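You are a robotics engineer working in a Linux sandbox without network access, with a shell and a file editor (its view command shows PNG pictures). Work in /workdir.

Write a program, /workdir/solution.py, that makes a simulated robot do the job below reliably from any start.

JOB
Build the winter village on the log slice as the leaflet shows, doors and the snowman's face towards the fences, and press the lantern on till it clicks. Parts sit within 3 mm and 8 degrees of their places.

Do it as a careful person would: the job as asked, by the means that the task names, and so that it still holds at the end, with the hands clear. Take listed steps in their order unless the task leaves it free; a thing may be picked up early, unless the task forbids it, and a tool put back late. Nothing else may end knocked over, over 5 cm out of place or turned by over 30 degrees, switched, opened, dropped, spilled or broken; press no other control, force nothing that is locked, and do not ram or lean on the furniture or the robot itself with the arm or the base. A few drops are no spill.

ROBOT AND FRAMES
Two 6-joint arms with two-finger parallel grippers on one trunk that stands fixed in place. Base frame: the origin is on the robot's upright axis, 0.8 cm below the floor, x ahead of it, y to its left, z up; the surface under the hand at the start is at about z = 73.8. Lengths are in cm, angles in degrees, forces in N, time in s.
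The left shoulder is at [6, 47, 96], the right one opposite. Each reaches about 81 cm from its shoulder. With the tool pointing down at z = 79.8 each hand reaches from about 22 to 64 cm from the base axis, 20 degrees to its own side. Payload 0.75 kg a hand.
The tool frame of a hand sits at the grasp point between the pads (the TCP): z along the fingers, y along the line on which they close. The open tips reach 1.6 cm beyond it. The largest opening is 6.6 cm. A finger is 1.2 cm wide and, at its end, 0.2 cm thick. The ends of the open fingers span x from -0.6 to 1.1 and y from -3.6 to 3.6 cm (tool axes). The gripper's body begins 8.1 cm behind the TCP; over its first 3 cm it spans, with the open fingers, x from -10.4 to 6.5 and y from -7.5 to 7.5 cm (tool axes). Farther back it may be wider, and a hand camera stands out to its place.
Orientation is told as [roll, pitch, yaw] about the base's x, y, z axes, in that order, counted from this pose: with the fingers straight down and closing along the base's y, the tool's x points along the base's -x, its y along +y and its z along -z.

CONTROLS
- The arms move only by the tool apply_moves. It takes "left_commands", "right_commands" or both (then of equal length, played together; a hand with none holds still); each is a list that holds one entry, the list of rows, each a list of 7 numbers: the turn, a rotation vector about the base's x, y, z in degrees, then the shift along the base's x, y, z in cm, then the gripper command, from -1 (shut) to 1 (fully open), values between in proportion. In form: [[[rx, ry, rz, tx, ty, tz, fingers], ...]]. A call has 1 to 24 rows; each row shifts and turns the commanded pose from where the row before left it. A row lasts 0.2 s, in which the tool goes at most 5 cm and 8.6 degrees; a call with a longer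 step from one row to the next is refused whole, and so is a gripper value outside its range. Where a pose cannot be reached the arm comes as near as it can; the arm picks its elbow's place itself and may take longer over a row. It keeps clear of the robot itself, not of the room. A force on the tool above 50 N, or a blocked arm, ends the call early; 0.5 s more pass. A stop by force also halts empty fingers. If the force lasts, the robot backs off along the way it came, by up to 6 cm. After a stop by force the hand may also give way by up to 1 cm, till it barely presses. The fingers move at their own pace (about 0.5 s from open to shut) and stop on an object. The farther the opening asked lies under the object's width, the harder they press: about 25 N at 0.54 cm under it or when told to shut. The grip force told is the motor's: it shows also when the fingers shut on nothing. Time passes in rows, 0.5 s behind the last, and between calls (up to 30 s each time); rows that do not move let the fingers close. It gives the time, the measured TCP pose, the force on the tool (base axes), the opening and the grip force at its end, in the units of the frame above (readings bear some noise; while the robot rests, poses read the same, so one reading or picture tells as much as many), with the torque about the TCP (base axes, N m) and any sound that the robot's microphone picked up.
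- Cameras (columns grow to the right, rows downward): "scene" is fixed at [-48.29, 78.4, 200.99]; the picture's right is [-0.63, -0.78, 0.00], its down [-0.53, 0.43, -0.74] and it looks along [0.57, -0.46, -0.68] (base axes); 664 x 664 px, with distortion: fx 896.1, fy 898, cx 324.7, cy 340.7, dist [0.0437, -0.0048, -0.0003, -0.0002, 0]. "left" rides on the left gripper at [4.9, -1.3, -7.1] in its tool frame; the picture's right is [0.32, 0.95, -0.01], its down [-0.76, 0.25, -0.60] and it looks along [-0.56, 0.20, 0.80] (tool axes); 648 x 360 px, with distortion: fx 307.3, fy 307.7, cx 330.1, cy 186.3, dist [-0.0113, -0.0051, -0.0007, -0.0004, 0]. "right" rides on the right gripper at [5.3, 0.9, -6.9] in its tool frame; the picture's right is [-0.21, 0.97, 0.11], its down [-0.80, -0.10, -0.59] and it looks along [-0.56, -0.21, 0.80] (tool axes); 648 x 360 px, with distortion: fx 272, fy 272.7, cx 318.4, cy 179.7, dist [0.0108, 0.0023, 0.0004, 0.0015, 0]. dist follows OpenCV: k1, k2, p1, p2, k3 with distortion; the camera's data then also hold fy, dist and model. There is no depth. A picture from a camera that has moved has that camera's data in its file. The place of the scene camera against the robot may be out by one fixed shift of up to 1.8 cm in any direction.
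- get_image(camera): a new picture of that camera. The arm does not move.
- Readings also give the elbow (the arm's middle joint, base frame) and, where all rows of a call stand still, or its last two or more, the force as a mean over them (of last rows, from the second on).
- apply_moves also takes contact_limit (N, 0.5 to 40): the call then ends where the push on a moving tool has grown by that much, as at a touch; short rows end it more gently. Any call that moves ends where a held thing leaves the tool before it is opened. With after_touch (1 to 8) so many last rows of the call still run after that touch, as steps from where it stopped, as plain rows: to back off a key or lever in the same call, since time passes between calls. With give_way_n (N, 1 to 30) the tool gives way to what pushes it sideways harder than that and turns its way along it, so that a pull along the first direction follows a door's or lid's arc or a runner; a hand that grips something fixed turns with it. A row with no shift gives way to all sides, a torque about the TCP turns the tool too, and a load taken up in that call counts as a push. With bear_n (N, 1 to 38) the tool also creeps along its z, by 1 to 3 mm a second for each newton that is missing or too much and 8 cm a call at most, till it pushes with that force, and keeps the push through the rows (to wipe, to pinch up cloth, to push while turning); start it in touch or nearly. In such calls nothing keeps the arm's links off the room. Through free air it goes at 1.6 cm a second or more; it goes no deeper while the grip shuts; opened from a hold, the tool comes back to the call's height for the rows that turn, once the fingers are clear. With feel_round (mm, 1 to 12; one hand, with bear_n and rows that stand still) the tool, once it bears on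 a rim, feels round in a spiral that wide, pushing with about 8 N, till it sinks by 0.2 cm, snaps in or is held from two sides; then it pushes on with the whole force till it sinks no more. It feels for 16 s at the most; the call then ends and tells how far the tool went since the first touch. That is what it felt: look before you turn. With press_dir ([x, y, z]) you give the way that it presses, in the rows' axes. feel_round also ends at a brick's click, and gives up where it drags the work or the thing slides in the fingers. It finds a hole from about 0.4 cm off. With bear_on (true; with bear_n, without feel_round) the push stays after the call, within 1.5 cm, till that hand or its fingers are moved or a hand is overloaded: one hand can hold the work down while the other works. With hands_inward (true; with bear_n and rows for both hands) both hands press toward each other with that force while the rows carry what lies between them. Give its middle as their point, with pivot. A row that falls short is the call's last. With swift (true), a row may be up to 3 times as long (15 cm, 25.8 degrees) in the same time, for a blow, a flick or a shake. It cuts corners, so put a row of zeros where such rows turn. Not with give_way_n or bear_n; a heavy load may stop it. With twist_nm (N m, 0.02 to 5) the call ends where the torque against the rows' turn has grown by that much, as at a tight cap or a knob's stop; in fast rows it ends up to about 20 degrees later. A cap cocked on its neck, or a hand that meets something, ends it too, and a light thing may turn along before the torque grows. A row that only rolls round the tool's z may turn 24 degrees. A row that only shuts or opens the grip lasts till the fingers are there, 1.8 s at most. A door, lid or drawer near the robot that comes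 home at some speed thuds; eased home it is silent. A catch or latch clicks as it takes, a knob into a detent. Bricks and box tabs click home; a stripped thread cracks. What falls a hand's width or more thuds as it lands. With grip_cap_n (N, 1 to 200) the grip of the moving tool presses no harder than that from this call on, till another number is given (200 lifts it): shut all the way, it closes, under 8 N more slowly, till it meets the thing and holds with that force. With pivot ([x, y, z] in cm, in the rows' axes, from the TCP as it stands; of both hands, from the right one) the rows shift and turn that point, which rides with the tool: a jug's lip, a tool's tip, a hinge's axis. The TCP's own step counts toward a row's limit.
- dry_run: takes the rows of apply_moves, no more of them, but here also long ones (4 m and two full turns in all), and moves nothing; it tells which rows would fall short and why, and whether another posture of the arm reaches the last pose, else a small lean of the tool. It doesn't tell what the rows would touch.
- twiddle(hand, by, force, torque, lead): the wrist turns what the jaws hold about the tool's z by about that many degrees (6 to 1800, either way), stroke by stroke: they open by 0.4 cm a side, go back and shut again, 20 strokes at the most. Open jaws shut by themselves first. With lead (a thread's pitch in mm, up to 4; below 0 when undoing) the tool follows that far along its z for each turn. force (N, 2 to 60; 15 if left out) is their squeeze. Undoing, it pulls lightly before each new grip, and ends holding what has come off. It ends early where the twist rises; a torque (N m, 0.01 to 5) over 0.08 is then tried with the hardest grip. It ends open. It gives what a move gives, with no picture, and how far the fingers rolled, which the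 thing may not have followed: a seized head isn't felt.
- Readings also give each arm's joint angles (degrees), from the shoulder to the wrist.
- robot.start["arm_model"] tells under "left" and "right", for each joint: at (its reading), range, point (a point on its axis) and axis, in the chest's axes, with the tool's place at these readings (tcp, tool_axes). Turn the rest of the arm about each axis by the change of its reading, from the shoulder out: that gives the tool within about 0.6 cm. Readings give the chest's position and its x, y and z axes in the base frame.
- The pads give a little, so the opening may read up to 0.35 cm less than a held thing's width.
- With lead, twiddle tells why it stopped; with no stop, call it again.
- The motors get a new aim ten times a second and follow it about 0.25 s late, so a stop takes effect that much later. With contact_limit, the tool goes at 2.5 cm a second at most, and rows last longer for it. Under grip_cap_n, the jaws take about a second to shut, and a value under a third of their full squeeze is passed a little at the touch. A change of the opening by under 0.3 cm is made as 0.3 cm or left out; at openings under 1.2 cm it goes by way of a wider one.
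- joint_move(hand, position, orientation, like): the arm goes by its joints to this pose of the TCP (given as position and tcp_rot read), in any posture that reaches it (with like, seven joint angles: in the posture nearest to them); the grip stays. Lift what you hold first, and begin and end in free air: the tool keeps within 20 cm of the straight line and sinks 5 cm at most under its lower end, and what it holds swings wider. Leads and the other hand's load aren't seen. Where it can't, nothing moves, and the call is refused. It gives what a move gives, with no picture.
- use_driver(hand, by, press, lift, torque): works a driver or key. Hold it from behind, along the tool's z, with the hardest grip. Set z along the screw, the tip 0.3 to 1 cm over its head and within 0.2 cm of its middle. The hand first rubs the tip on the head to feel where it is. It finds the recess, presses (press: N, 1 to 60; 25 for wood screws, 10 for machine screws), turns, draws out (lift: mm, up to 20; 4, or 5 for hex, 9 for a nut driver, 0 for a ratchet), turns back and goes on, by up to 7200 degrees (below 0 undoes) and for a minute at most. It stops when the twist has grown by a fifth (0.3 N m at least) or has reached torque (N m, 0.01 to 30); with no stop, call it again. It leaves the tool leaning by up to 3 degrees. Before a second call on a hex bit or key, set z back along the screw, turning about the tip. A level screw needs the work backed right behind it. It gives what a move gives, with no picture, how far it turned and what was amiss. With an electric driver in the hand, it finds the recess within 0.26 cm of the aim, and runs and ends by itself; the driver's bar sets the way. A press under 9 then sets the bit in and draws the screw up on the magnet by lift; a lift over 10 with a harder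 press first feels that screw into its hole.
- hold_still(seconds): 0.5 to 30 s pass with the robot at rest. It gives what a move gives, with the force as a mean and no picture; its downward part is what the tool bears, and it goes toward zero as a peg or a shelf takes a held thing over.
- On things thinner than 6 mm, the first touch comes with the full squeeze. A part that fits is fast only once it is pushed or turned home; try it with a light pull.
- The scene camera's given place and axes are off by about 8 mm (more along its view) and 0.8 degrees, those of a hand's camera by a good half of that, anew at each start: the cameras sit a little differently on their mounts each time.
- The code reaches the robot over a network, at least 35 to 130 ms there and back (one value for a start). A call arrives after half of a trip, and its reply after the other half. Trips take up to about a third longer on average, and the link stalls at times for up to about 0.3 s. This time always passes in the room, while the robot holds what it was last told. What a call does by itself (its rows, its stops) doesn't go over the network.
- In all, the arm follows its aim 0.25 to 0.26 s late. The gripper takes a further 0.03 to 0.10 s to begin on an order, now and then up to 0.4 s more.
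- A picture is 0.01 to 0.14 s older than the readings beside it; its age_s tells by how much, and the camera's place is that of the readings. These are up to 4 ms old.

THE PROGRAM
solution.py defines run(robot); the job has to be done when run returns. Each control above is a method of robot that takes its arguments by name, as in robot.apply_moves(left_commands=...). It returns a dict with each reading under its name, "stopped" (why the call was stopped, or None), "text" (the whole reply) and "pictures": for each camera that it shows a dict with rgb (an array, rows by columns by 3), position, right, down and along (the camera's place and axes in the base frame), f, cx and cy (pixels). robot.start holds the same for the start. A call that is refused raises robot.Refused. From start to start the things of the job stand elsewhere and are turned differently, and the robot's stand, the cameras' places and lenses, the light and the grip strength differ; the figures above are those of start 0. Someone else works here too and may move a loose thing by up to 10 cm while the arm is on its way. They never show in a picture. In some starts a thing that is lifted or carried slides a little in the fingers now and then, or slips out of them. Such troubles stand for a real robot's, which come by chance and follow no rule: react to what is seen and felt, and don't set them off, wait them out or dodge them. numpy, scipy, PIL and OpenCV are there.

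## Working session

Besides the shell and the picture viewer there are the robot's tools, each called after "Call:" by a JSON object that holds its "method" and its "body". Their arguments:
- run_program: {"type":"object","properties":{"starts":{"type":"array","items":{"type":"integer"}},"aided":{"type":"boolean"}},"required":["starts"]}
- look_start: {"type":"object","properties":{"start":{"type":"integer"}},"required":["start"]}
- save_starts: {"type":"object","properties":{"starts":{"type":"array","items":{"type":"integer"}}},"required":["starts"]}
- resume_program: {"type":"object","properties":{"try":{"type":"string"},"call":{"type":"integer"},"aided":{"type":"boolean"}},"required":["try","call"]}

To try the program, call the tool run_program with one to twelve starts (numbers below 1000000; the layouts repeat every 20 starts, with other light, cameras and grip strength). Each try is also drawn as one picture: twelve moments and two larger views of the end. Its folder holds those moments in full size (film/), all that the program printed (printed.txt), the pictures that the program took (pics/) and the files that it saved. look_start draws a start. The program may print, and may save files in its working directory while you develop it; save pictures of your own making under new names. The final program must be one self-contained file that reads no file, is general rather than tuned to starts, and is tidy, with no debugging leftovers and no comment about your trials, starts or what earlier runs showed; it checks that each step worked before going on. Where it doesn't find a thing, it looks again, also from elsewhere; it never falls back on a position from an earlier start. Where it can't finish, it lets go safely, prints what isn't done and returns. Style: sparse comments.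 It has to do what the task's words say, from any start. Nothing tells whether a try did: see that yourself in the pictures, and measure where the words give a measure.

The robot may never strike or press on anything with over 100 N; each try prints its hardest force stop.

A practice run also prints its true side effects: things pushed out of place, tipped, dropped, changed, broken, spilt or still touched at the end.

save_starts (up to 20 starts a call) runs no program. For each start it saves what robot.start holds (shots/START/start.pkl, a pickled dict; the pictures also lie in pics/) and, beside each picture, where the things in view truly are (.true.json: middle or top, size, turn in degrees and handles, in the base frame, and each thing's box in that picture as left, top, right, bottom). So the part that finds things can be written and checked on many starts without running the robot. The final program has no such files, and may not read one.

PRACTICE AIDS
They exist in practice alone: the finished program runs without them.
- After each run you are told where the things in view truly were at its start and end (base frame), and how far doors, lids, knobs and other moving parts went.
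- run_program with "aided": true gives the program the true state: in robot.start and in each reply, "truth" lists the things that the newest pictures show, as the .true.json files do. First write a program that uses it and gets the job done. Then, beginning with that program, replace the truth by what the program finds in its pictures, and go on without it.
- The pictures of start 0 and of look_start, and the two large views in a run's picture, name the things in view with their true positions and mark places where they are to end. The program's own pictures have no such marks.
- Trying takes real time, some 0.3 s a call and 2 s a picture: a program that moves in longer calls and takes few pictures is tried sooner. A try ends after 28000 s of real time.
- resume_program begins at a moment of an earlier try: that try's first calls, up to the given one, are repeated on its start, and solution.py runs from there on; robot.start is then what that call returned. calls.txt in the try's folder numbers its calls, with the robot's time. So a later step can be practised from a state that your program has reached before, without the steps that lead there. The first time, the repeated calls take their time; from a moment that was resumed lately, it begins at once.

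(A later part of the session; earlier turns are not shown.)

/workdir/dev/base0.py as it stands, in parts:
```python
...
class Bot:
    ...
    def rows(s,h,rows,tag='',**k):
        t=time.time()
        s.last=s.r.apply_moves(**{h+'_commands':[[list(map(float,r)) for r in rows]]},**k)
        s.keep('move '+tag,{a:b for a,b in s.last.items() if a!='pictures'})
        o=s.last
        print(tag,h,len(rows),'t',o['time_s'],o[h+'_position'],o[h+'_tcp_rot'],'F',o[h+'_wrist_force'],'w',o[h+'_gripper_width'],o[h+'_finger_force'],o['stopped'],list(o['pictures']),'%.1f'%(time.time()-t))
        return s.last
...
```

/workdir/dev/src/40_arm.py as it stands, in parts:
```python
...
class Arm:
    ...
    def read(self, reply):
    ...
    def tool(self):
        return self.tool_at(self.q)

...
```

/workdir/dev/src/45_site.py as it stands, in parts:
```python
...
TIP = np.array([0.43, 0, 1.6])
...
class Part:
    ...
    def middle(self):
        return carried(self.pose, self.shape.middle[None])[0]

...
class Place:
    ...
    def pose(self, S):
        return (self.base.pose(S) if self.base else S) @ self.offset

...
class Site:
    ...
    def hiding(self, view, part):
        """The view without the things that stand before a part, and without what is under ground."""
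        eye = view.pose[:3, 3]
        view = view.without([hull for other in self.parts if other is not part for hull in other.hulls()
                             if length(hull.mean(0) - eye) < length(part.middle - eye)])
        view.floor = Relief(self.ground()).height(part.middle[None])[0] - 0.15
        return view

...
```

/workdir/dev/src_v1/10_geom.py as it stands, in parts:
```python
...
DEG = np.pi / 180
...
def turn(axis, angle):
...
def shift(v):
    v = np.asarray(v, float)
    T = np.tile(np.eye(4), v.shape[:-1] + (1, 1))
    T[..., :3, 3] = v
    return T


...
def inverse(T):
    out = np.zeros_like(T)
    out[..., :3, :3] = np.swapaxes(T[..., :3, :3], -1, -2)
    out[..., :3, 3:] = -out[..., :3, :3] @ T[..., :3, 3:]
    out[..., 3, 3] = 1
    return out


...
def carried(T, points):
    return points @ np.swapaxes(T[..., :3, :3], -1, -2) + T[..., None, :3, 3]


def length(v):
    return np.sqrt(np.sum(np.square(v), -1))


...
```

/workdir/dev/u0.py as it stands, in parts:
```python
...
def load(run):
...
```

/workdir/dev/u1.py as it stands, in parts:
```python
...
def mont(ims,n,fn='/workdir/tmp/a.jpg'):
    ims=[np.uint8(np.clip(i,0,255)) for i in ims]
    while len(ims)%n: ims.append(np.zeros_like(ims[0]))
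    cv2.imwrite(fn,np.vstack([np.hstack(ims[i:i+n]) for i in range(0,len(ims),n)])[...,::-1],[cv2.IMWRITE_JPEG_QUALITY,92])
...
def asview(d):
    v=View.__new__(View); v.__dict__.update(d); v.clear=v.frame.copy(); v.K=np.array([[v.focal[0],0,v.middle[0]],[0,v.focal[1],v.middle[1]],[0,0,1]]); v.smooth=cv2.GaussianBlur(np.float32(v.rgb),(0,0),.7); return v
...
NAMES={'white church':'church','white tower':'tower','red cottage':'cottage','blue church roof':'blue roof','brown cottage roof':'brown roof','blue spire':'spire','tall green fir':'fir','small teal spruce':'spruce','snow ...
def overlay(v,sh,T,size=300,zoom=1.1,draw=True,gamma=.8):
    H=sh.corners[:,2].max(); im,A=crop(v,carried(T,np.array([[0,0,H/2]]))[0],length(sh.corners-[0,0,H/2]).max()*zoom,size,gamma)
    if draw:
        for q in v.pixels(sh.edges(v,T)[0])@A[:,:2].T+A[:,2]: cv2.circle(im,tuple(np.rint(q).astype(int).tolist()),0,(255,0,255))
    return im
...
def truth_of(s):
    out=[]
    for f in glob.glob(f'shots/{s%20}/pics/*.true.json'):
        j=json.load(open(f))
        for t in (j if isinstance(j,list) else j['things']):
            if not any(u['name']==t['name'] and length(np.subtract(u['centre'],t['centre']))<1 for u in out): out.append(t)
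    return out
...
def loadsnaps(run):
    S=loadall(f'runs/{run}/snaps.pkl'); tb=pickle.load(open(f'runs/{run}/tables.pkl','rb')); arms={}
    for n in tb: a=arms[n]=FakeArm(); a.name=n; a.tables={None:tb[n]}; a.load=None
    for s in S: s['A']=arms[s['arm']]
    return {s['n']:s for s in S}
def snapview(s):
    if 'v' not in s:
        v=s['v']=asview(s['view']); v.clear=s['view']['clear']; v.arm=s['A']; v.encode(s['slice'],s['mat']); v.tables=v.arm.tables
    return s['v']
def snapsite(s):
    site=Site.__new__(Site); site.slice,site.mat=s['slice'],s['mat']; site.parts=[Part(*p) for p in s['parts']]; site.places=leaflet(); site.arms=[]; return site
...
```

```bash
cd /workdir && cat > dev/summ.py <<'EOF'
"""python3 dev/summ.py 013: one line per start with what was not smooth."""
import sys,glob,re
for d in sorted(glob.glob(f'/workdir/runs/{sys.argv[1]}_start*'),key=lambda d:int(d.split('start')[1])):
    out=[];cur=None
    for l in open(d+'/notes.txt'):
        t=l[16:].strip()
        if t.startswith('PLAN'):
            m=re.match(r'PLAN (.*) (left|right) cost (\S+) grip (\d+) lean (\S+) ?(\w*)',t); nm=''.join(w[:3] for w in m[1].split()[-2:]).replace('sno','')
            cur=[f"{l[:4].strip()}:{nm}{m[2][0].upper()}{m[4]}/{float(m[5]):.0f}{'*' if m[6] else ''}",''];out.append(cur)
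            if m[3]=='inf': cur[1]+=' INF'
        elif cur is None:
            if t.startswith('search'): out.append(['survey',' '+t.split('(')[0]])
            if 'Traceback' in t: out.append(['survey',' CRASH'])
        elif t.startswith('RESULT') and int(t.split()[-1])>=int(sys.argv[2]) if len(sys.argv)>2 else t.startswith('RESULT') and t[-1] not in '01': cur[1]+=' a'+t.split()[-1]
        elif t.startswith('DROPPED'): cur[1]+=' DROP'
        elif t.startswith('search') and ' 16 ' in t: cur[1]+=' lost'
        elif t.startswith('UNFIN'): cur[1]+=' UNFIN'
        elif t.startswith('SAYS') and 'snap' not in t: cur[1]+=' ['+t[5:].split(':')[-1].strip()[:22]+']'
        elif 'Traceback' in t: cur[1]+=' CRASH'
    print(d.split('start')[1],l[:15].split(),'; '.join(a+b for a,b in out if b))
EOF
python3 dev/summ.py 013; (for s in 1 6 18 11 0 4; do python3 dev/replay.py 013_start$s; done > tmp/r1.txt 2>&1 &  for s in 14 3 15 10 7 9; do python3 dev/replay.py 013_start$s; done > tmp/r2.txt 2>&1 & ) ; sleep 1
```

```text
0 ['816', '1323', '49'] 255:brorooR1/-5 a3; 507:lanR0/30 lost; 641:sprL0/0 lost; 739:sprR0/0 a2
1 ['656', '1040', '45'] 499:firR0/-25 a2 lost; 566:firL0/-5 INF UNFIN; 566:sprL0/0 [the arm was blocked; t]; 593:sprL0/0 lost; 610:sprL0/30 [joint 5 at its end (1 ] [joint 3, 5 at its end ] [the arm was blocked; t] [joint 2, 3, 5 at its e] lost [joint 2, 3, 5 at its e]
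3 ['1555', '2712', '204'] 195:chuL0/0 [the held thing left th] DROP lost; 501:lanL0/0 lost lost; 608:lamposL0/-5 [joint 6 at its end (1 ] [joint 6 at its end (1 ] [joint 6 at its end (1 ] [joint 6 at its end (1 ] [joint 6 at its end (1 ] [joint 6 at its end (1 ] [joint 6 at its end (1 ] [joint 6 at its end (1 ] [joint 6 at its end (1 ] [joint 6 at its end (1 ] lost; 751:lamposL0/-5 INF UNFIN; 751:firL0/5 lost; 890:firL0/30 a9 lost; 1032:firL0/-60* lost; 1059:firL0/70* lost; 1108:firL0/10 lost; 1125:firL0/15 lost; 1142:firL0/15 lost UNFIN; 1159:firL0/10 lost; 1176:firL0/10 lost; 1226:firR0/-75* lost; 1316:firR0/-75* lost; 1383:firR0/-75* UNFIN; 1404:sprL0/0 lost; 1480:sprL0/-5 [thud, thud] lost; 1529:sprL0/-5 lost; 1555:sprL0/-5 INF UNFIN
4 ['801', '1233', '47'] 303:blurooL0/-40 a2; 439:hatR0/20 a2; 482:lamposL0/5 a2; 580:firL0/10 a2; 624:firR0/-30 a8; 752:sprR0/10 a2
6 ['1159', '1872', '79'] survey search fir 4 1.58 ; 212:towR1/30 a9; 316:towR1/30 a9; 448:brorooR1/0 a4; 789:firL0/5 lost; 838:firR0/-40 a7 lost; 955:firL0/65* lost; 980:firL1/-60* lost; 1057:firL0/-5 INF UNFIN; 1057:sprL0/0 a3; 1119:sprL0/35 [joint 2 at its end (1 ]
7 ['1066', '1662', '117'] survey search cottage 4 1.88 ; survey search fir 4 1.36 ; 336:blurooL0/30 a7; 649:firL0/5 a2; 692:firR1/35 lost; 735:sprL0/0 lost; 816:sprL0/-25 lost; 881:sprL0/-80* lost; 966:sprL0/-80* lost
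9 ['682', '1064', '75'] 469:lanL0/5 [the held thing left th]; 552:firR1/-45 [joint 2 at its end (1 ] a3; 612:sprL0/0 a2
10 ['2450', '3796', '135'] survey search fence 4 1.76 ; 375:bodR0/25 a3; 507:lanL0/10 a2; 595:firR1/30 lost; 611:firR1/30 [joint 2 at its end (1 ] [joint 2 at its end (1 ] [joint 2 at its end (1 ] [joint 2 at its end (1 ] a9; 731:firR1/30 lost; 746:firR1/30 lost; 761:firR1/30 lost; 803:sprL0/0 lost; 852:sprL0/10 a9; 966:sprL0/10 a9; 1076:sprL0/10 a9; 1180:sprL0/10 a9; 1284:sprL0/10 a9; 1400:sprL0/10 a9; 1509:sprL0/10 a9 UNFIN; 1617:sprL0/15 a9; 1720:sprL0/15 a9; 1826:sprL0/15 a9; 1931:sprL0/15 a9; 2036:sprL0/15 a9; 2141:sprL0/15 a9; 2242:sprL0/15 a9; 2347:sprL0/15 a9 UNFIN
11 ['1156', '1790', '104'] survey search tower 4 1.84 ; 257:brorooR0/-5 a2; 302:blurooL0/0 lost; 614:sprL0/15 a2; 663:sprL0/0 lost; 736:sprL0/-15 a5 lost; 828:sprL0/-85* lost; 898:sprL0/-85* lost UNFIN; 1048:sprL0/-85* lost; 1091:sprL0/-85* lost; 1134:sprL0/-85* UNFIN
14 ['1270', '1952', '113'] 162:cotR1/25 lost; 543:lanR0/35 a2; 609:lanL0/5 a9 lost [the arm is stretched; ]; 772:lamposL0/75* [thud] lost UNFIN; 913:firR1/35 lost; 931:firR1/35 lost; 1013:sprL0/30 a9 lost; 1141:sprL0/30 [joint 2 at its end (1 ] lost
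15 ['972', '1601', '104'] survey search fir 4 1.20 ; 602:sprL0/0 a3 lost; 684:sprL0/10 lost; 760:sprL0/-80* lost; 786:sprL0/85* lost; 873:sprL0/0 UNFIN; 910:sprL1/30 lost
18 ['1079', '1676', '80'] 257:brorooR1/-20 a3; 468:lamposL0/0 a6; 658:sprL0/0 lost; 731:sprL0/20 lost; 748:sprL0/20 a9 lost; 884:sprL0/-90* lost; 954:sprL0/0 UNFIN; 980:sprL0/-5 lost
```

```bash
cd /workdir && cat > dev/nt <<'EOF'
#!/bin/bash
# dev/nt RUN FROM TO [exclude-regex]
awk -v a=$2 -v b=$3 '$1>=a && $1<=b' /workdir/runs/$1/notes.txt | grep -vE "${4:-slice 0}" | cut -c1-5,17-170 | tr -s ' '
EOF
chmod +x dev/nt; dev/nt 013_start1 499 620; sleep 100; cat tmp/r1.txt tmp/r2.txt
```

```text
 499 track fir met 0.67 judge 1.72 [-0.29 1.05 1.86 -1.61 -0.56 -0.25]
 499 sits fir [0.57 0.11 1.62] tilt 0.20 turned 2.39
 499 sits fir [0.57 0.11 1.62] tilt 0.20 turned 2.39
 499 PLAN fir right cost 8.48 grip 0 lean -25.00 
 502 track fir met 0.57 judge 0.71 [ 0.07 -0.01 -0.04 -0.48 -0.32 -0.01]
 504 track fir met 0.60 judge 0.60 [ 0.33 -0.16 -0.62 -0.09 0.62 -0.21]
 506 track fir met 0.53 judge 0.37 [ 0.2 -0.09 -1.29 0.09 -0.12 0.09]
 507 gripped 3.53 miss [1.37 0.72 0.2 ] [ 1.27 0.82 -0.07]
 510 hold met 0.55 slid 0.62 w 3.53 [-0.06 -0.07 -0.06 0.11 0.18 0.03] [-0.3 -0.75 -0.11 -0.12 0.22 -0.91]
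 510 SLID
 513 hold met 0.57 slid 0.64 w 3.53 [-0.04 0.05 0.01 0.11 0. -0.12] [ 0.62 0.8 -0.1 -1.51 -0.16 3.92]
 513 SLID
 515 hold met 0.61 slid 0.62 w 3.53 [ 0.14 0.13 -0.14 0.17 -0.1 0.04] [-0.76 2.49 -0.14 -3.93 0.52 12.87]
 517 hold met 0.63 slid 0.64 w 3.53 [ 0.11 0.12 0.01 0.16 -0.15 0.05] [-0.56 2.35 -0.38 -4.28 0.34 12.96]
 518 at mouth [-2.6 1.12 7.45] [0.64 1.69 3.72] way [ 0.81 -0.59] [ 0.27 -0.33 -0.14]
 519 slid in [ 2.73 0.04 -3.07] [4.2 3.4 5.6]
 520 down [2.84 2.66 3.75] [-18.4 -14.4 4.2]
 521 wiggled [ 1.73 4.59 -4.44] [19. 15.2 -3.4]
 522 hold met 0.57 slid 0.61 w 3.53 [-0.02 -0.01 0.14 0.06 0.01 0.13] [-0.09 0.49 -0.08 1.01 -0.22 -1.5 ]
 524 hold met 0.58 slid 0.63 w 3.53 [ 0.04 -0.05 0.04 -0.01 0.05 0.17] [-0.2 0.4 0.19 1.72 0.11 -2.55]
 526 hold met 0.58 slid 0.69 w 3.53 [-0.07 0.05 0.18 0.1 0.15 0.28] [ 0.05 0.49 0.21 1.02 -0.58 -1.74]
 526 SLID
 528 hold met 0.66 slid 0.61 w 3.53 [-0.01 -0.03 0.04 -0. -0.07 0.05] [-0.09 -0.29 0.1 1.07 -0.29 -2.84]
 528 at mouth [0.14 0.37 2.54] [0.14 0.37 2.54] way [ 0.81 -0.59] [-0.05 0.02 -0.25]
 529 slid in [ 0.28 0.31 -1.89] [-1. 0.5 4.7]
 530 pushed [ 0.84 -0.11 -1.42] [-16.2 -11.3 5. ]
 531 wiggled [-0.21 3.68 -2.19] [18.8 13.6 -6. ]
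 533 hold met 0.50 slid 0.57 w 3.53 [ 0.14 -0.16 0.16 0.17 -0.15 0.04] [ 0.05 0.37 0.01 -4.48 -1.1 10.73]
 533 SLID
 535 hold met 0.58 slid 0.62 w 3.53 [ 0.03 0.08 -0.05 0.09 -0.06 0.09] [-0.14 0.78 -0.32 -0.3 0.02 3.03]
 537 hold met 0.59 slid 0.62 w 3.53 [-0.04 0.05 0.09 0.02 -0.06 0.1 ] [-0.26 0.67 0.11 -1.15 -0.42 3.93]
 537 at mouth [-0.37 1.11 3.94] [-0.37 1.11 3.94] way [-0.59 -0.81] [ 0.02 0.04 -0.16]
 538 slid in [-1.1 -2.68 -6.65] [-11.9 -10.2 1.3]
 539 down [-0.41 -0.95 -2.22] [-19.9 -14. 1.8]
 540 hold met 0.61 slid 0.63 w 3.53 [-0.08 0.09 0.04 0.02 0.02 0.13] [-0.06 0.65 -0.43 0.23 0.19 1.23]
 540 RESULT fir attempt 2
 547 track fir met 0.40 judge 0.00 [ 1. 0.59 -0.25 -0.2 0.56 -0.82]
 557 search fir 16 1.15 (array([55.88, -2.13, 78.96]), np.float64(-0.2812470727242154))
 557 refit 0.50 0.56 [-8.34 -1.5 9.53 4.97 -2.09 5.88] 1.11
 557 refit 0.40 0.45 [ -0.75 -10.89 9.52 3.27 -2.18 1.82] 0.00
 566 search fir 4 0.95 (array([56.17, -2.18, 78.94]), np.float64(-0.28155601131496766))
 566 refit 0.50 0.53 [ 5.37 -9.71 4.43 0.62 -2.94 -5.45] 0.93
 566 refit 0.49 0.54 [ -3.52 -16.72 16.21 6.28 -2.97 -3.96] 0.89
 566 sits fir [-30.33 27.76 -21.76] tilt 106.49 turned 1.85
 566 sits fir [-30.33 27.76 -21.76] tilt 106.49 turned 1.85
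 566 PLAN fir left cost inf grip 0 lean -5.00 
 566 hardship 31.00 (np.float64(25.0), None)
 566 UNFINISHED the fir cannot be brought to its place
 566 PLAN spruce left cost 0.02 grip 0 lean 0.00 
 567 SAYS stopped in row 21 (right hand): the arm was blocked; the commanded pose is now the measured one
 569 track spruce met 0.61 judge 1.37 [ 0.01 -0.09 -0.23 -0.28 -0.28 -0.21]
 571 track spruce met 0.59 judge 1.34 [-0.19 -0.21 0.72 0.4 0.39 -0.25]
 573 track spruce met 0.52 judge 1.45 [-0.09 0.13 -0.43 -0.24 -0.23 0.08]
 574 gripped 2.48 miss [-1.74 0.93 0.28] [-2.06 1. 0.48]
 577 hold met 0.51 slid 0.60 w 2.45 [-0.81 0.49 -0.04 0.12 0.67 -0.22] [-1.68 -2.11 -0.03 -0.37 0.34 0.91]
 577 SLID
 580 hold met 0.62 slid 0.62 w 2.42 [-0.14 -0.19 -0.09 0.02 -0.04 0.07] [ 1.57 3.26 -0.01 -0.73 0.16 3.27]
 582 hold met 0.56 slid 0.63 w 2.42 [-0.03 -0.2 -0. 0.04 -0.04 0.02] [ 0.29 0.63 -0.21 -1.07 0.85 4.3 ]
 582 SLID
 584 hold met 0.60 slid 0.61 w 2.42 [ 0.01 0.03 -0.09 0.03 0.05 -0.02] [ 1. 3.72 0.18 -0.42 0.27 2.5 ]
 584 at mouth [-0.76 -0.86 5.05] [-0.76 -0.86 5.05] way [0.51 0.86] [0.16 0.1 0.19]
 585 slid in [ 0.67 0.82 -6.54] [-5.3 3.9 4. ]
 586 down [ 1.71 -1.02 -1.72] [ 10.7 -11. -2.8]
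 587 hold met 0.55 slid 0.66 w 2.38 [-0.06 0.47 -0.09 0.1 0. 0.02] [ 0.63 1.29 0.07 -1.09 0.35 5.09]
 587 SLID
 587 RESULT spruce attempt 0
 593 track spruce met 0.53 judge 1.06 [-1.35 -1.83 1.28 2.13 -1.29 0.99]
 593 sits spruce [ 3.5 -1.46 -5.8 ] tilt 2.65 turned 1.03
 593 sits spruce [ 3.5 -1.46 -5.8 ] tilt 2.65 turned 1.03
 593 PLAN spruce left cost 0.06 grip 0 lean 0.00 
 595 track spruce met 0.55 judge 0.55 [ 0. -0.1 -0.73 -0.57 0.43 -0.05]
 597 track spruce met 0.42 judge 0.56 [-0.08 0.01 0.58 -0.56 0.01 0.39]
 610 search spruce 16 1.44 (array([40.98, 13.69, 75.89]), np.float64(0.9999938359787728))
 610 refit 0.75 0.78 [-0.3 -1.2 2.64 0.73 -0.16 -0.35] 2.03
 610 refit 0.45 0.77 [-0.71 1.26 -1.79 -0.67 2.41 6.35] 2.25
 610 sits spruce [ 0.19 -0.74 0.78] tilt 1.36 turned 5.80
 610 sits spruce [ 0.19 -0.74 0.78] tilt 1.36 turned 5.80
 610 PLAN spruce left cost 5.26 grip 0 lean 30.00 
 613 track spruce met 0.52 judge 0.67 [-0.05 -0.07 -0.1 -0.04 -0.36 -0.07]
 615 track spruce met 0.53 judge 1.30 [-0.26 -0.1 -0.26 0.36 0.56 -0.1 ]
 617 track spruce met 0.50 judge 1.08 [-0.04 0.17 1.25 -0.05 -0.45 -0.06]
 618 gripped 2.48 miss [0.82 0.24 0.71] [0.75 0.44 0.88]
not done: ['fir'] [True, False]
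013_start1 656
```

```bash
cd /workdir && cat >> dev/u1.py <<'EOF'
def showsnaps(run,ns,size=300,zoom=1.3,cols=4,S=None,draw=True):
    S=S or loadsnaps(run); keys=sorted(S); ims=[]
    for n in ns:
        s=S[n]; nx=S[keys[min(keys.index(n)+1,len(keys)-1)]]; v=snapview(s)
        if s['load'] is not None: p=Part(s['parts'][s['load']][0],v.tool@s['hold'])
        elif s['part'] is not None: p=Part(*s['parts'][s['part']])
        else: p=None
        im=overlay(v,p.shape,p.pose,size,zoom,draw) if p else cv2.resize(v.rgb[::-1,::-1][:,144:504],(size,size))
        im=np.ascontiguousarray(im); cv2.putText(im,str(n),(3,14),0,.5,(255,255,0)); ims.append(im)
    mont(ims,cols); return S
EOF
python3 - <<'EOF'
exec(open('/workdir/dev/u1.py').read())
showsnaps('013_start1',[504,510,513,571,577,580],440,1.2,3)
EOF
```

```text
(no output)
```

View /workdir/tmp/a.jpg

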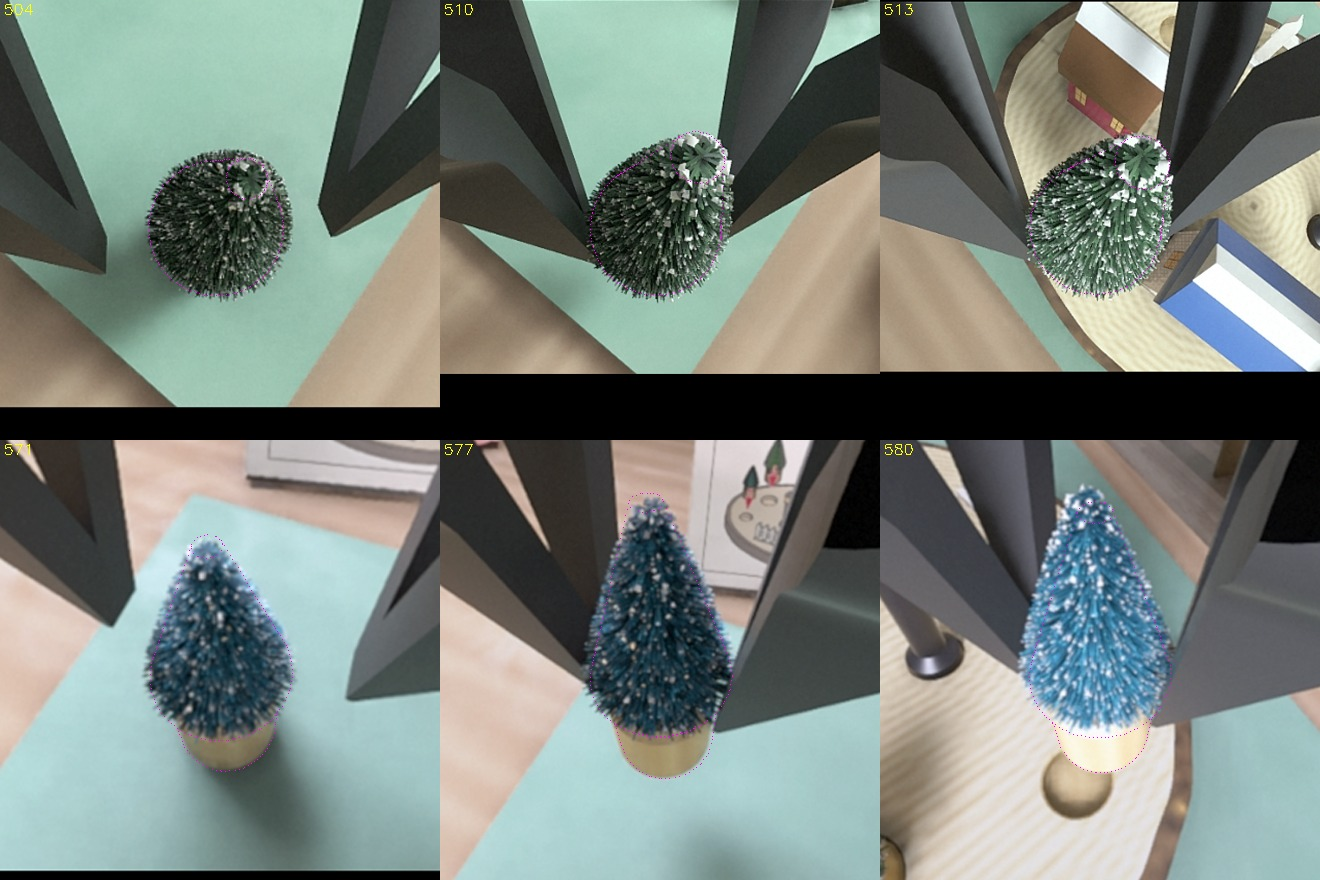

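```bash
cd /workdir && cat tmp/r1.txt tmp/r2.txt | grep 013; cat >> dev/u1.py <<'EOF'
def truecentre(s,p,far=3):
    lg=[t for t in s['truth'] if t['name']=='log slice']
    if lg: lg=lg[0]; truecentre.G=s['slice']@inverse(shift([*lg['centre'][:2],lg['foot_top_z'][1]])@turn(2,lg['yaw']*DEG))
    c=[(carried(truecentre.G,np.array([t['centre']]))[0],t) for t in s['truth'] if NAMES.get(t['name'])==p.name]
    c=[x for x in c if length(x[0]-p.middle)<far]
    return c[0] if c else (None,None)
EOF
cat > tmp/t1.py <<'EOF'
exec(open('/workdir/dev/u1.py').read())
for run in sys.argv[1:]:
  S=loadsnaps(run); first=None
  for n,s in S.items():
    if s['load'] is None: first=None; continue
    v=s['view']; nm=s['parts'][s['load']][0]
    new=first is None
    if new: first=s['hold']
    p=Part(nm,v['tool']@first); c,t=truecentre(s,p)
    if nm in('fir','spruce'):
        if new: print('\n',run[9:],n,nm,end=': '); k=0
        k+=1
        if c is not None and 1<k<9: print(np.int32(np.rint((c-p.middle)*10)),v['width'],{k:x for k,x in t.items() if k in('tilt','lean')} or '',end=' ')
print(t)
EOF
python3 tmp/t1.py 013_start1 013_start6 013_start14
```

```text
013_start1 656
013_start6 1160
013_start18 1080
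013_start11 1157
013_start14 1271
013_start3 1556

 1 482 fir: [0 0 0] 3.57 {'tilt': 3} [1 1 0] 3.57 {'tilt': 3} [0 0 0] 3.57 {'tilt': 3} [-3  1  0] 3.57 {'tilt': 0} 
 1 510 fir: [0 1 0] 3.53 {'tilt': 5} [0 0 1] 3.53 {'tilt': 4} [1 0 0] 3.53 {'tilt': 4} [ 0 -1  1] 3.53 {'tilt': 2} [ 0 -1  1] 3.53 {'tilt': 4} [ 0 -1  0] 3.53 {'tilt': 4} [0 0 1] 3.53 {'tilt': 3} 
 1 577 spruce: [0 0 1] 2.42 {'tilt': 5} [0 0 1] 2.42 {'tilt': 6} [ 0 -1  2] 2.42 {'tilt': 6} [ 0 -1  3] 2.38 {'tilt': 2} 
 1 621 spruce: [-1 -1  1] 2.48 {'tilt': 5} [-1  0  0] 2.48 {'tilt': 5} [0 0 0] 2.48 {'tilt': 5} [-1  3  0] 2.48 {'tilt': 2} 
 6 765 fir: [ 1  1 -1] 3.49 {'tilt': 4} [ 1  1 -1] 3.49 {'tilt': 4} [ 0  1 -1] 3.49 {'tilt': 4} [-1  1 -1] 3.49 {'tilt': 4} [-1  0 -1] 3.49 {'tilt': 4} [-1  0 -1] 3.49 {'tilt': 4} [-1  1  0] 3.49 {'tilt': 0} 
 6 799 fir: [-1  1  0] 3.42 {'tilt': 9} [-1  2  0] 3.42 {'tilt': 9} [-1  2  0] 3.42 {'tilt': 9} [-1  2  0] 3.42 {'tilt': 5} 
 6 849 fir: [ 0  1 -1] 3.58 {'tilt': 5} [ 1  1 -1] 3.58 {'tilt': 5} [ 1  0 -1] 3.58 {'tilt': 9} [ 0 -1 -2] 3.55 {'tilt': 11} [ 1 -2  0] 3.55 {'tilt': 11} [ 0 -1  0] 3.55 {'tilt': 11} [-1 -1  1] 3.46 {'tilt': 13} 
 6 1021 fir: [-1  0 -1] 3.58 {'tilt': 0} [-1  0 -1] 3.58 {'tilt': 1} 
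 6 1042 fir: [ 0 -1  0] 3.52 {'tilt': 5} [-1  0 -1] 3.52 {'tilt': 5} [ 0  1 -1] 3.52 {'tilt': 5} [-1  0  0] 3.52 {'tilt': 3} 
 6 1067 spruce: [ 0  0 -1] 2.5 {'tilt': 6} [-1 -1  0] 2.5 {'tilt': 6} [-1 -1  0] 2.5 {'tilt': 6} [-1 -1  0] 2.5 {'tilt': 3} [-1 -1  0] 2.5 {'tilt': 4} [ 0 -1  0] 2.5 {'tilt': 2} [-1  0  0] 2.5 {'tilt': 6} 
 6 1129 spruce: [-1  3  0] 2.59 {'tilt': 12} [-1  1  1] 2.59 {'tilt': 13} [0 1 1] 2.59 {'tilt': 13} [0 1 1] 2.56 {'tilt': 26} [0 1 1] 2.56 {'tilt': 16} [0 1 1] 2.56 {'tilt': 17} [1 0 2] 2.56 {'tilt': 7} 
 14 897 fir: [-1  0 -2] 3.52 {'tilt': 4} [-1  0 -2] 3.52 {'tilt': 4} [ 0  0 -2] 3.52 {'tilt': 3} [-1  0 -2] 3.52 {'tilt': 2} 
 14 960 fir: [ 1  1 -2] 2.78 {'tilt': 4} [ 0  0 -1] 2.78 {'tilt': 4} [ 0 -1 -1] 2.78 {'tilt': 4} [ 0 -1 -1] 2.75 {'tilt': 2} 
 14 987 spruce: [ 1 -1 -1] 2.4 {'tilt': 5} [ 0  0 -1] 2.4 {'tilt': 6} [ 0  0 -1] 2.4 {'tilt': 6} [ 0  0 -1] 2.4 {'tilt': 4} [ 0  1 -1] 2.4 {'tilt': 6} [ 0  0 -1] 2.4 {'tilt': 6} [ 1  0 -1] 2.4 {'tilt': 6} 
 14 1023 spruce: [-1  0  0] 2.56 {'tilt': 16} [-1  1  1] 2.56 {'tilt': 16} [0 0 0] 2.56 {'tilt': 15} [0 0 0] 2.56 {'tilt': 22} [0 0 1] 2.56 {'tilt': 12} [-1  0  1] 2.56 {'tilt': 12} [-1  1  1] 2.56 {'tilt': 6} 
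 14 1151 spruce: [-1  2  0] 2.53 {'tilt': 4} [0 1 0] 2.53 {'tilt': 4} [-1  0  1] 2.53 {'tilt': 10} [ 0 -1  1] 2.5 {'tilt': 21} [-1  1  1] 2.5 {'tilt': 23} [-1  1  1] 2.5 {'tilt': 23} [-1  1  2] 2.5 {'tilt': 25} 
 14 1212 spruce: [2 0 0] 2.27 {'tilt': 88} [2 0 1] 2.27 {'tilt': 87} 
 14 1233 spruce: [ 3 -1 -1] 2.24 {'tilt': 3} [ 2 -2 -1] 2.24 {'tilt': 3} 
 14 1255 spruce: [1 0 0] 2.43 {'tilt': 8} [0 0 0] 2.43 {'tilt': 7} [0 0 0] 2.43 {'tilt': 8} [-1  1  0] 2.43 {'tilt': 4} {'name': 'small teal spruce', 'centre': [47.9, -7.7, 79.4], 'size': [2.9, 2.9, 6.8], 'yaw': -2.0, 'tilt': 4, 'foot_top_z': [75.9, 82.9]}
```

```bash
cd /workdir && sleep 200; cat tmp/r1.txt tmp/r2.txt | grep -c 013; cat > dev/tilts.py <<'EOF'
exec(open('/workdir/dev/u1.py').read())
names=sys.argv[1].split(','); rows=[]
for run in sys.argv[2:]:
  run=run.split('/')[-1]
  try: S=loadsnaps(run)
  except Exception: continue
  first=None
  for n,s in S.items():
    if s['load'] is None: first=None; continue
    v=s['view']; nm=s['parts'][s['load']][0]
    new=first is None
    if new: first=s['hold']
    p=Part(nm,v['tool']@first); c,t=truecentre(s,p)
    if nm in names:
        if new:
            g=inverse(first); rows.append([nm,round((g@shift(TIP))[2,3],1),round(np.arctan2(-g[2,0],-g[2,2])/DEG),run[9:],n,v['width'],[]])
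        if c is not None and len(rows[-1][-1])<16: rows[-1][-1].append(round(t['tilt']-np.arccos(min(p.pose[2,2],1))/DEG))
for r in sorted(rows,key=lambda r:(r[0],r[2])): print(*r[:-1],*r[-1])
EOF
python3 dev/tilts.py fir,spruce runs/013*; grep -h -A3 '"tall green fir"' shots/0/pics/*scene.true.json | head -3 | cut -c1-100;  python3 -c "
exec(open('dev/u1.py').read())
print({t['name']:t['size'] for t in truth_of(0)})"
```

```text
12
fir 3.6 -105 3 1239 3.65 0 0 0
fir 3.5 -105 3 1305 3.62 -2 -3 -3
fir 3.4 -105 3 1327 3.62 2 2 2
fir 3.6 -105 3 1372 3.58 0 -1 0
fir 3.4 -105 3 1393 3.58 2 2 1
fir 2.6 -55 6 1021 3.58 0 0 0
fir 5.2 -45 9 564 2.67 -1 1 1 1 1 0 1 0 4 2 2 -1 3 -1 -1 -4
fir 2.5 -40 6 849 3.58 0 1 1 4 8 7 6 7 10 10 8 8 8 5 4 5
fir 2.4 -30 4 637 3.57 -1 0 0 0 0 0 0 0 1 0 0 1 1 1 1 0
fir 2.3 -25 1 510 3.53 -1 0 0 0 1 0 0 0 2 1 1 1
fir 2.1 0 3 879 3.46 0 0 0
fir 2.1 5 0 589 3.36 -1 0 -1 0 0
fir 2.3 5 1 482 3.57 -1 0 0 0 -1
fir 2.2 5 10 580 3.43 0 0 -1 -1 1
fir 2.3 5 11 561 3.57 0 0 0 -1 0 0 0 0 0
fir 2.1 5 14 897 3.52 0 0 0 -1 1
fir 2.3 5 15 558 3.51 -1 -1 -1 -1 0
fir 2.2 5 18 611 3.55 -1 0 0 -1 -1
fir 2.2 5 3 761 3.39 -1 0 0 0 3
fir 2.2 5 6 765 3.49 0 0 0 0 0 0 1 -1
fir 2.2 5 6 799 3.42 -7 7 7 7 3
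fir 2.4 5 6 1042 3.52 2 3 3 3 0
fir 2.2 5 7 660 3.46 0 0 0 0 0 -1 -1 1 1 0 0
fir 2.2 5 9 526 3.5 0 0 0 0 0 0 0 0 -8
fir 2.3 10 3 1187 3.42 55 55 55 55 61
fir 2.2 10 4 590 3.6 0 0 -1 -1 -1 -1 0 1 1 1 -1
fir 2.3 15 0 616 3.52 -1 0 0 1 3 2 1 1 0
fir 2.3 15 11 599 3.46 2 2 1 2 -2
fir 2.3 15 15 586 3.49 3 0 -1 -1 -3
fir 5.2 30 10 622 2.69 1 2 1 1 1 1 1 -3 -3 -3 -3 -4 -3 -2 -4 -4
fir 5.2 30 10 787 2.66 0 0 -1 -1 1
fir 2.5 30 3 902 3.55 -1 4 4 4 23 23 24 28 28 28 28 28 28 21 21 20
fir 4.9 35 14 960 2.78 1 -1 0 0 2
fir 4.9 35 18 640 2.96 0 -1 -1 0 1
fir 5.3 35 7 718 2.72 0 0 1 1 0
fir 2.9 70 3 1070 3.58 1 -1 -1
fir 3.5 105 3 1283 3.62 1 1 0
spruce 1.7 -85 11 887 2.24 0 0 0
spruce 1.6 -85 11 908 2.24 0 1 0
spruce 1.6 -85 11 952 2.24 0 0 1
spruce 1.7 -85 11 973 2.24 0 0 -1
spruce 1.5 -85 11 995 2.24 1 0 0
spruce 1.6 -85 11 1016 2.24 3 3 4
spruce 1.7 -85 11 1037 2.24 1 1 1
spruce 1.7 -85 11 1058 2.24 1 1 1
spruce 1.6 -85 11 1101 2.24 0 0 0
spruce 1.6 -85 11 1145 2.24 0 0 1
spruce 1.4 -85 14 1212 2.27 2 2 1
spruce 1.7 -85 15 749 2.24 1 1 0
spruce 1.7 -85 15 840 2.24 0 1 1
spruce 1.5 -85 7 1003 2.26 0 0 0
spruce 1.6 -80 11 864 2.24 0 0 -1
spruce 1.5 -40 14 1233 2.24 1 3 2
spruce 1.6 -40 15 861 2.27 2 -1 -2
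spruce 1.6 -40 7 1025 2.24 2 2 1
spruce 1.5 -35 0 702 2.3 3 3 3
spruce 1.7 -25 7 827 2.51 -1 0 0 34
spruce 1.6 -15 11 748 2.51 0 0 0 2 4 2 1 -3 -2 -2 -3 -3 -5 1 2 2
spruce 1.6 -15 3 1463 2.46 -3 -4 -3 -3 -4
spruce 1.6 -5 18 990 2.26 -3 3 4 5 5
spruce 1.5 -5 3 1490 2.4 0 1 1 1 1
spruce 1.6 0 0 652 2.43 0 0 0 -1 -2
spruce 1.7 0 0 723 2.46 -1 0 -1 -1 -2
spruce 1.6 0 0 750 2.5 0 1 1 1 -1 -1 -1 -1 -3 -2 -2 -1 -1
spruce 1.9 0 0 799 2.27 -2 2 2 1 2
spruce 1.6 0 1 577 2.45 1 -1 0 0 0
spruce 1.7 0 10 814 2.52 0 0 0 0 -1
spruce 1.7 0 11 673 2.55 2 -2 -2 -2 -2
spruce 1.7 0 11 725 2.55 -1 0 0
spruce 1.4 0 14 987 2.4 0 0 0 0 0 0 0 0 0
spruce 1.7 0 15 613 2.54 0 -1 0 -1 -1 0 -1 -1 -1 0 -1 0 -1 -1 -1 -1
spruce 1.7 0 15 884 2.48 1 0 1 1 1 1 0 1 1
spruce 1.6 0 15 957 2.51 -1 0 0 -1 0
spruce 1.6 0 18 670 2.41 -1 0 0 -1 0
spruce 1.4 0 18 720 2.41 0 0 0
spruce 1.6 0 18 964 2.41 -1 0 0 -1 1
spruce 1.6 0 3 1415 2.43 -1 -1 -1 -1 3
spruce 1.6 0 6 1067 2.5 -1 0 1 1 1 0 0 0 1 -1 0 0 0 -1 -1 0
spruce 1.7 0 7 746 2.41 0 0 0 0 0 0 0 0 0
spruce 1.8 0 7 1047 2.56 0 0 0 0 -1
spruce 1.7 0 9 622 2.51 0 0 0 0 0 0 0 0 0 0 0 0
spruce 1.6 5 14 1255 2.43 -1 0 -1 0 0
spruce 1.6 5 4 736 2.52 0 0 0 -1 -1
spruce 1.6 5 7 805 2.51 -1 1 0
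spruce 1.6 10 10 863 2.4 -1 -1 0 0 4 3 -4 -4 -6 -6 -6 -6 -6 -6 -3 -2
spruce 1.5 10 10 977 2.38 0 0 0 0 0 0 1 1 1 1 -1 -1 -2 -2 -1 -2
spruce 1.7 10 10 1087 2.52 -2 -1 -2 -2 -1 -1 2 1 1 1 1 1 0 0 0 -1
spruce 1.7 10 10 1191 2.52 -1 0 -1 -1 -1 -1 1 1 1 1 1 1 0 -1 0 -1
spruce 1.7 10 10 1295 2.47 -1 -2 -1 -2 -1 -1 -1 3 -2 -2 -3 -2 -2 -2 -3 -3
spruce 1.6 10 10 1411 2.4 0 0 0 0 0 1 2 2 1 1 2 1 -1 -1 0 0
spruce 1.7 10 10 1520 2.4 -1 -1 -1 -2 -1 -1 1 1 1 1 0 1 0 0 1 0
spruce 1.6 10 15 694 2.49 -1 0 0 -1 77
spruce 1.6 10 18 1062 2.41 0 -1 -1 0 0
spruce 1.5 10 4 763 2.45 -1 0 -1 0 0 -1 0 0 -1 -1 1 1 0
spruce 1.7 10 7 939 2.56 -1 -1 -1 -1 0 1 0 0 0
spruce 1.6 15 10 1628 2.5 -2 -1 -1 -2 -2 -2 1 0 0 0 0 0 0 -1 -1 0
spruce 1.7 15 10 1731 2.5 -2 -1 -1 -1 -1 -1 1 1 1 0 1 1 -1 0 0 0
spruce 1.7 15 10 1837 2.47 -1 -2 -1 -1 -1 -1 1 1 1 1 0 0 0 0 -1 0
spruce 1.8 15 10 1942 2.47 -2 -1 -2 -2 -2 -2 0 0 0 0 1 0 0 -1 -1 1
spruce 1.7 15 10 2047 2.45 -1 -2 -1 -1 -1 -1 -1 -1 -1 -1 0 0 1 0 1 -1
spruce 1.6 15 10 2152 2.42 -1 -1 -1 -1 -2 -2 0 1 1 0 0 0 0 0 0 0
spruce 1.7 15 10 2253 2.45 -1 -1 -1 -1 -1 -1 0 1 0 0 0 0 0 0 0 -1
spruce 1.7 15 10 2358 2.45 -1 -1 -2 -1 -1 -1 1 1 1 1 1 1 0 -1 -1 -1
spruce 1.6 15 11 626 2.51 -1 -1 -1 -1 1 -1 -1 -1 0 0 0 0 0
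spruce 1.6 20 18 759 2.48 -1 0 3 8 31 32 32 24 22 22 22 22 22 21 17 17
spruce 1.6 20 9 667 2.54 0 0 0 1 0
spruce 1.5 30 1 621 2.48 0 0 0 0 -1
spruce 1.7 30 14 1023 2.56 0 0 0 0 7 7 7 3 -7 -7 -7 -10 -10 -10 -6 -1
spruce 1.7 30 14 1151 2.53 -1 -1 -1 -1 10 10 10 14
spruce 2.2 30 15 920 2.29 0 -1 -2 -1 -1
spruce 1.7 35 6 1129 2.59 0 1 0 0 12 9 10 1
spruce 1.6 40 7 918 2.51 -1 0 0
spruce 1.6 45 18 942 2.33 4 -4 -3
spruce 1.5 45 18 1040 2.41 1 0 0
spruce 1.5 80 18 921 2.26 2 2 2
spruce 1.6 85 15 796 2.24 1 0 0
{"time_s": 0.0, "things": [{"name": "log slice", "centre": [45.0, 4.1, 76.2], "size": [34.0, 25.0, 2
{'log slice': [34.0, 25.0, 2.4], 'white church': [5.0, 3.6, 5.1], 'white tower': [2.8, 2.8, 9.2], 'red cottage': [4.2, 3.2, 4.5], 'blue church roof': [5.6, 4.4, 3.0], 'brown cottage roof': [4.8, 4.0, 3.0], 'blue spire': [2.9, 2.9, 5.0], 'tall green fir': [3.8, 3.8, 8.8], 'small teal spruce': [2.9, 2.9, 6.8], 'snowman body': [3.5, 3.5, 4.7], 'snowman head': [2.5, 3.2, 3.1], 'top hat': [2.4, 2.3, 1.8], 'lamp post': [2.1, 2.1, 6.6], 'short picket fence': [5.6, 1.4, 4.2]}
```

```bash
cd /workdir && cat > dev/treeset.py <<'EOF'
exec(open('/workdir/dev/u1.py').read())
out=[]
for run in sorted(glob.glob('runs/013*')):
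  run=run.split('/')[-1]; S=loadsnaps(run); first=None; cnt=collections.Counter()
  for n,s in S.items():
    if s['load'] is None: first=None
    elif first is None: first=s['hold']; k=0
    i=s['load'] if s['load'] is not None else s['part']
    if i is None: truecentre(s,Part('hat',np.eye(4))) if any(t['name']=='log slice' for t in s['truth']) else 0; continue
    nm=s['parts'][i][0]; v=s['view']
    p=Part(nm,v['tool']@first if s['load'] is not None else s['parts'][i][1]); c,t=truecentre(s,p)
    if nm not in('fir','spruce') or c is None: continue
    if s['load'] is not None:
        k+=1
        if k>3 or abs(t['tilt']-np.arccos(min(p.pose[2,2],1))/DEG)>1.2 or length(c-p.middle)>.3 or t['tilt']>10: continue
        tag='held'
    else:
        if t['tilt']>0: continue
        tag='pick' if s['where'][0]=='pick' else 'check'
        p.pose=shift(c-p.shape.middle)
    cnt[tag,nm]+=1
    if cnt[tag,nm]>9: continue
    d={k:x for k,x in s.items() if k not in('A','v')}; d['parts']=list(s['parts']); d['parts'][i]=(nm,p.pose); d.update(i=i,tag=tag,run=run); out.append(d)
pickle.dump(out,open('tmp/trees.pkl','wb')); print(collections.Counter((d['tag'],d['parts'][d['i']][0]) for d in out))
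EOF
python3 dev/treeset.py
cat > tmp/t1.py <<'EOF'
exec(open('/workdir/dev/u1.py').read())
D=pickle.load(open('tmp/trees.pkl','rb'))
def softened(self, size):
    view = copy.copy(self)
    def shrunk(image, mode=cv2.INTER_NEAREST_EXACT): return cv2.resize(image, None, None, 1 / size, 1 / size, mode)
    view.rgb = shrunk(cv2.medianBlur(self.rgb, 2 * round(2 * size) + 1), cv2.INTER_AREA)
    view.smooth = cv2.GaussianBlur(np.float32(view.rgb), (0, 0), 0.7)
    view.frame, view.clear = shrunk(self.frame), shrunk(self.clear)
    view.focal, view.middle = self.focal / size, (self.middle + 0.5) / size - 0.5
    view.K = np.array([[view.focal[0], 0, view.middle[0]], [0, view.focal[1], view.middle[1]], [0, 0, 1]])
    return view
def getv(d,px=.11):
    site=snapsite(d); p=site.parts[d['i']]; v=asview(d['view']); v.clear=d['view']['clear']; v=site.hiding(v,p)
    return p,softened(v,max(1,px*v.focal[0]/length(p.middle-v.pose[:3,3]))),v
if __name__=='__main__':
  ims=[]
  for d in [D[i] for i in np.random.default_rng(1).permutation(len(D))[:24]]:
    p,v,_=getv(d); ims.append(overlay(v,p.shape,p.pose,230,1.1))
  mont(ims,6)
EOF
python3 tmp/t1.py; cp tmp/t1.py dev/treev.py
```

```text
Counter({('pick', 'spruce'): 92, ('pick', 'fir'): 85, ('held', 'spruce'): 76, ('held', 'fir'): 70, ('check', 'spruce'): 65, ('check', 'fir'): 46})
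```

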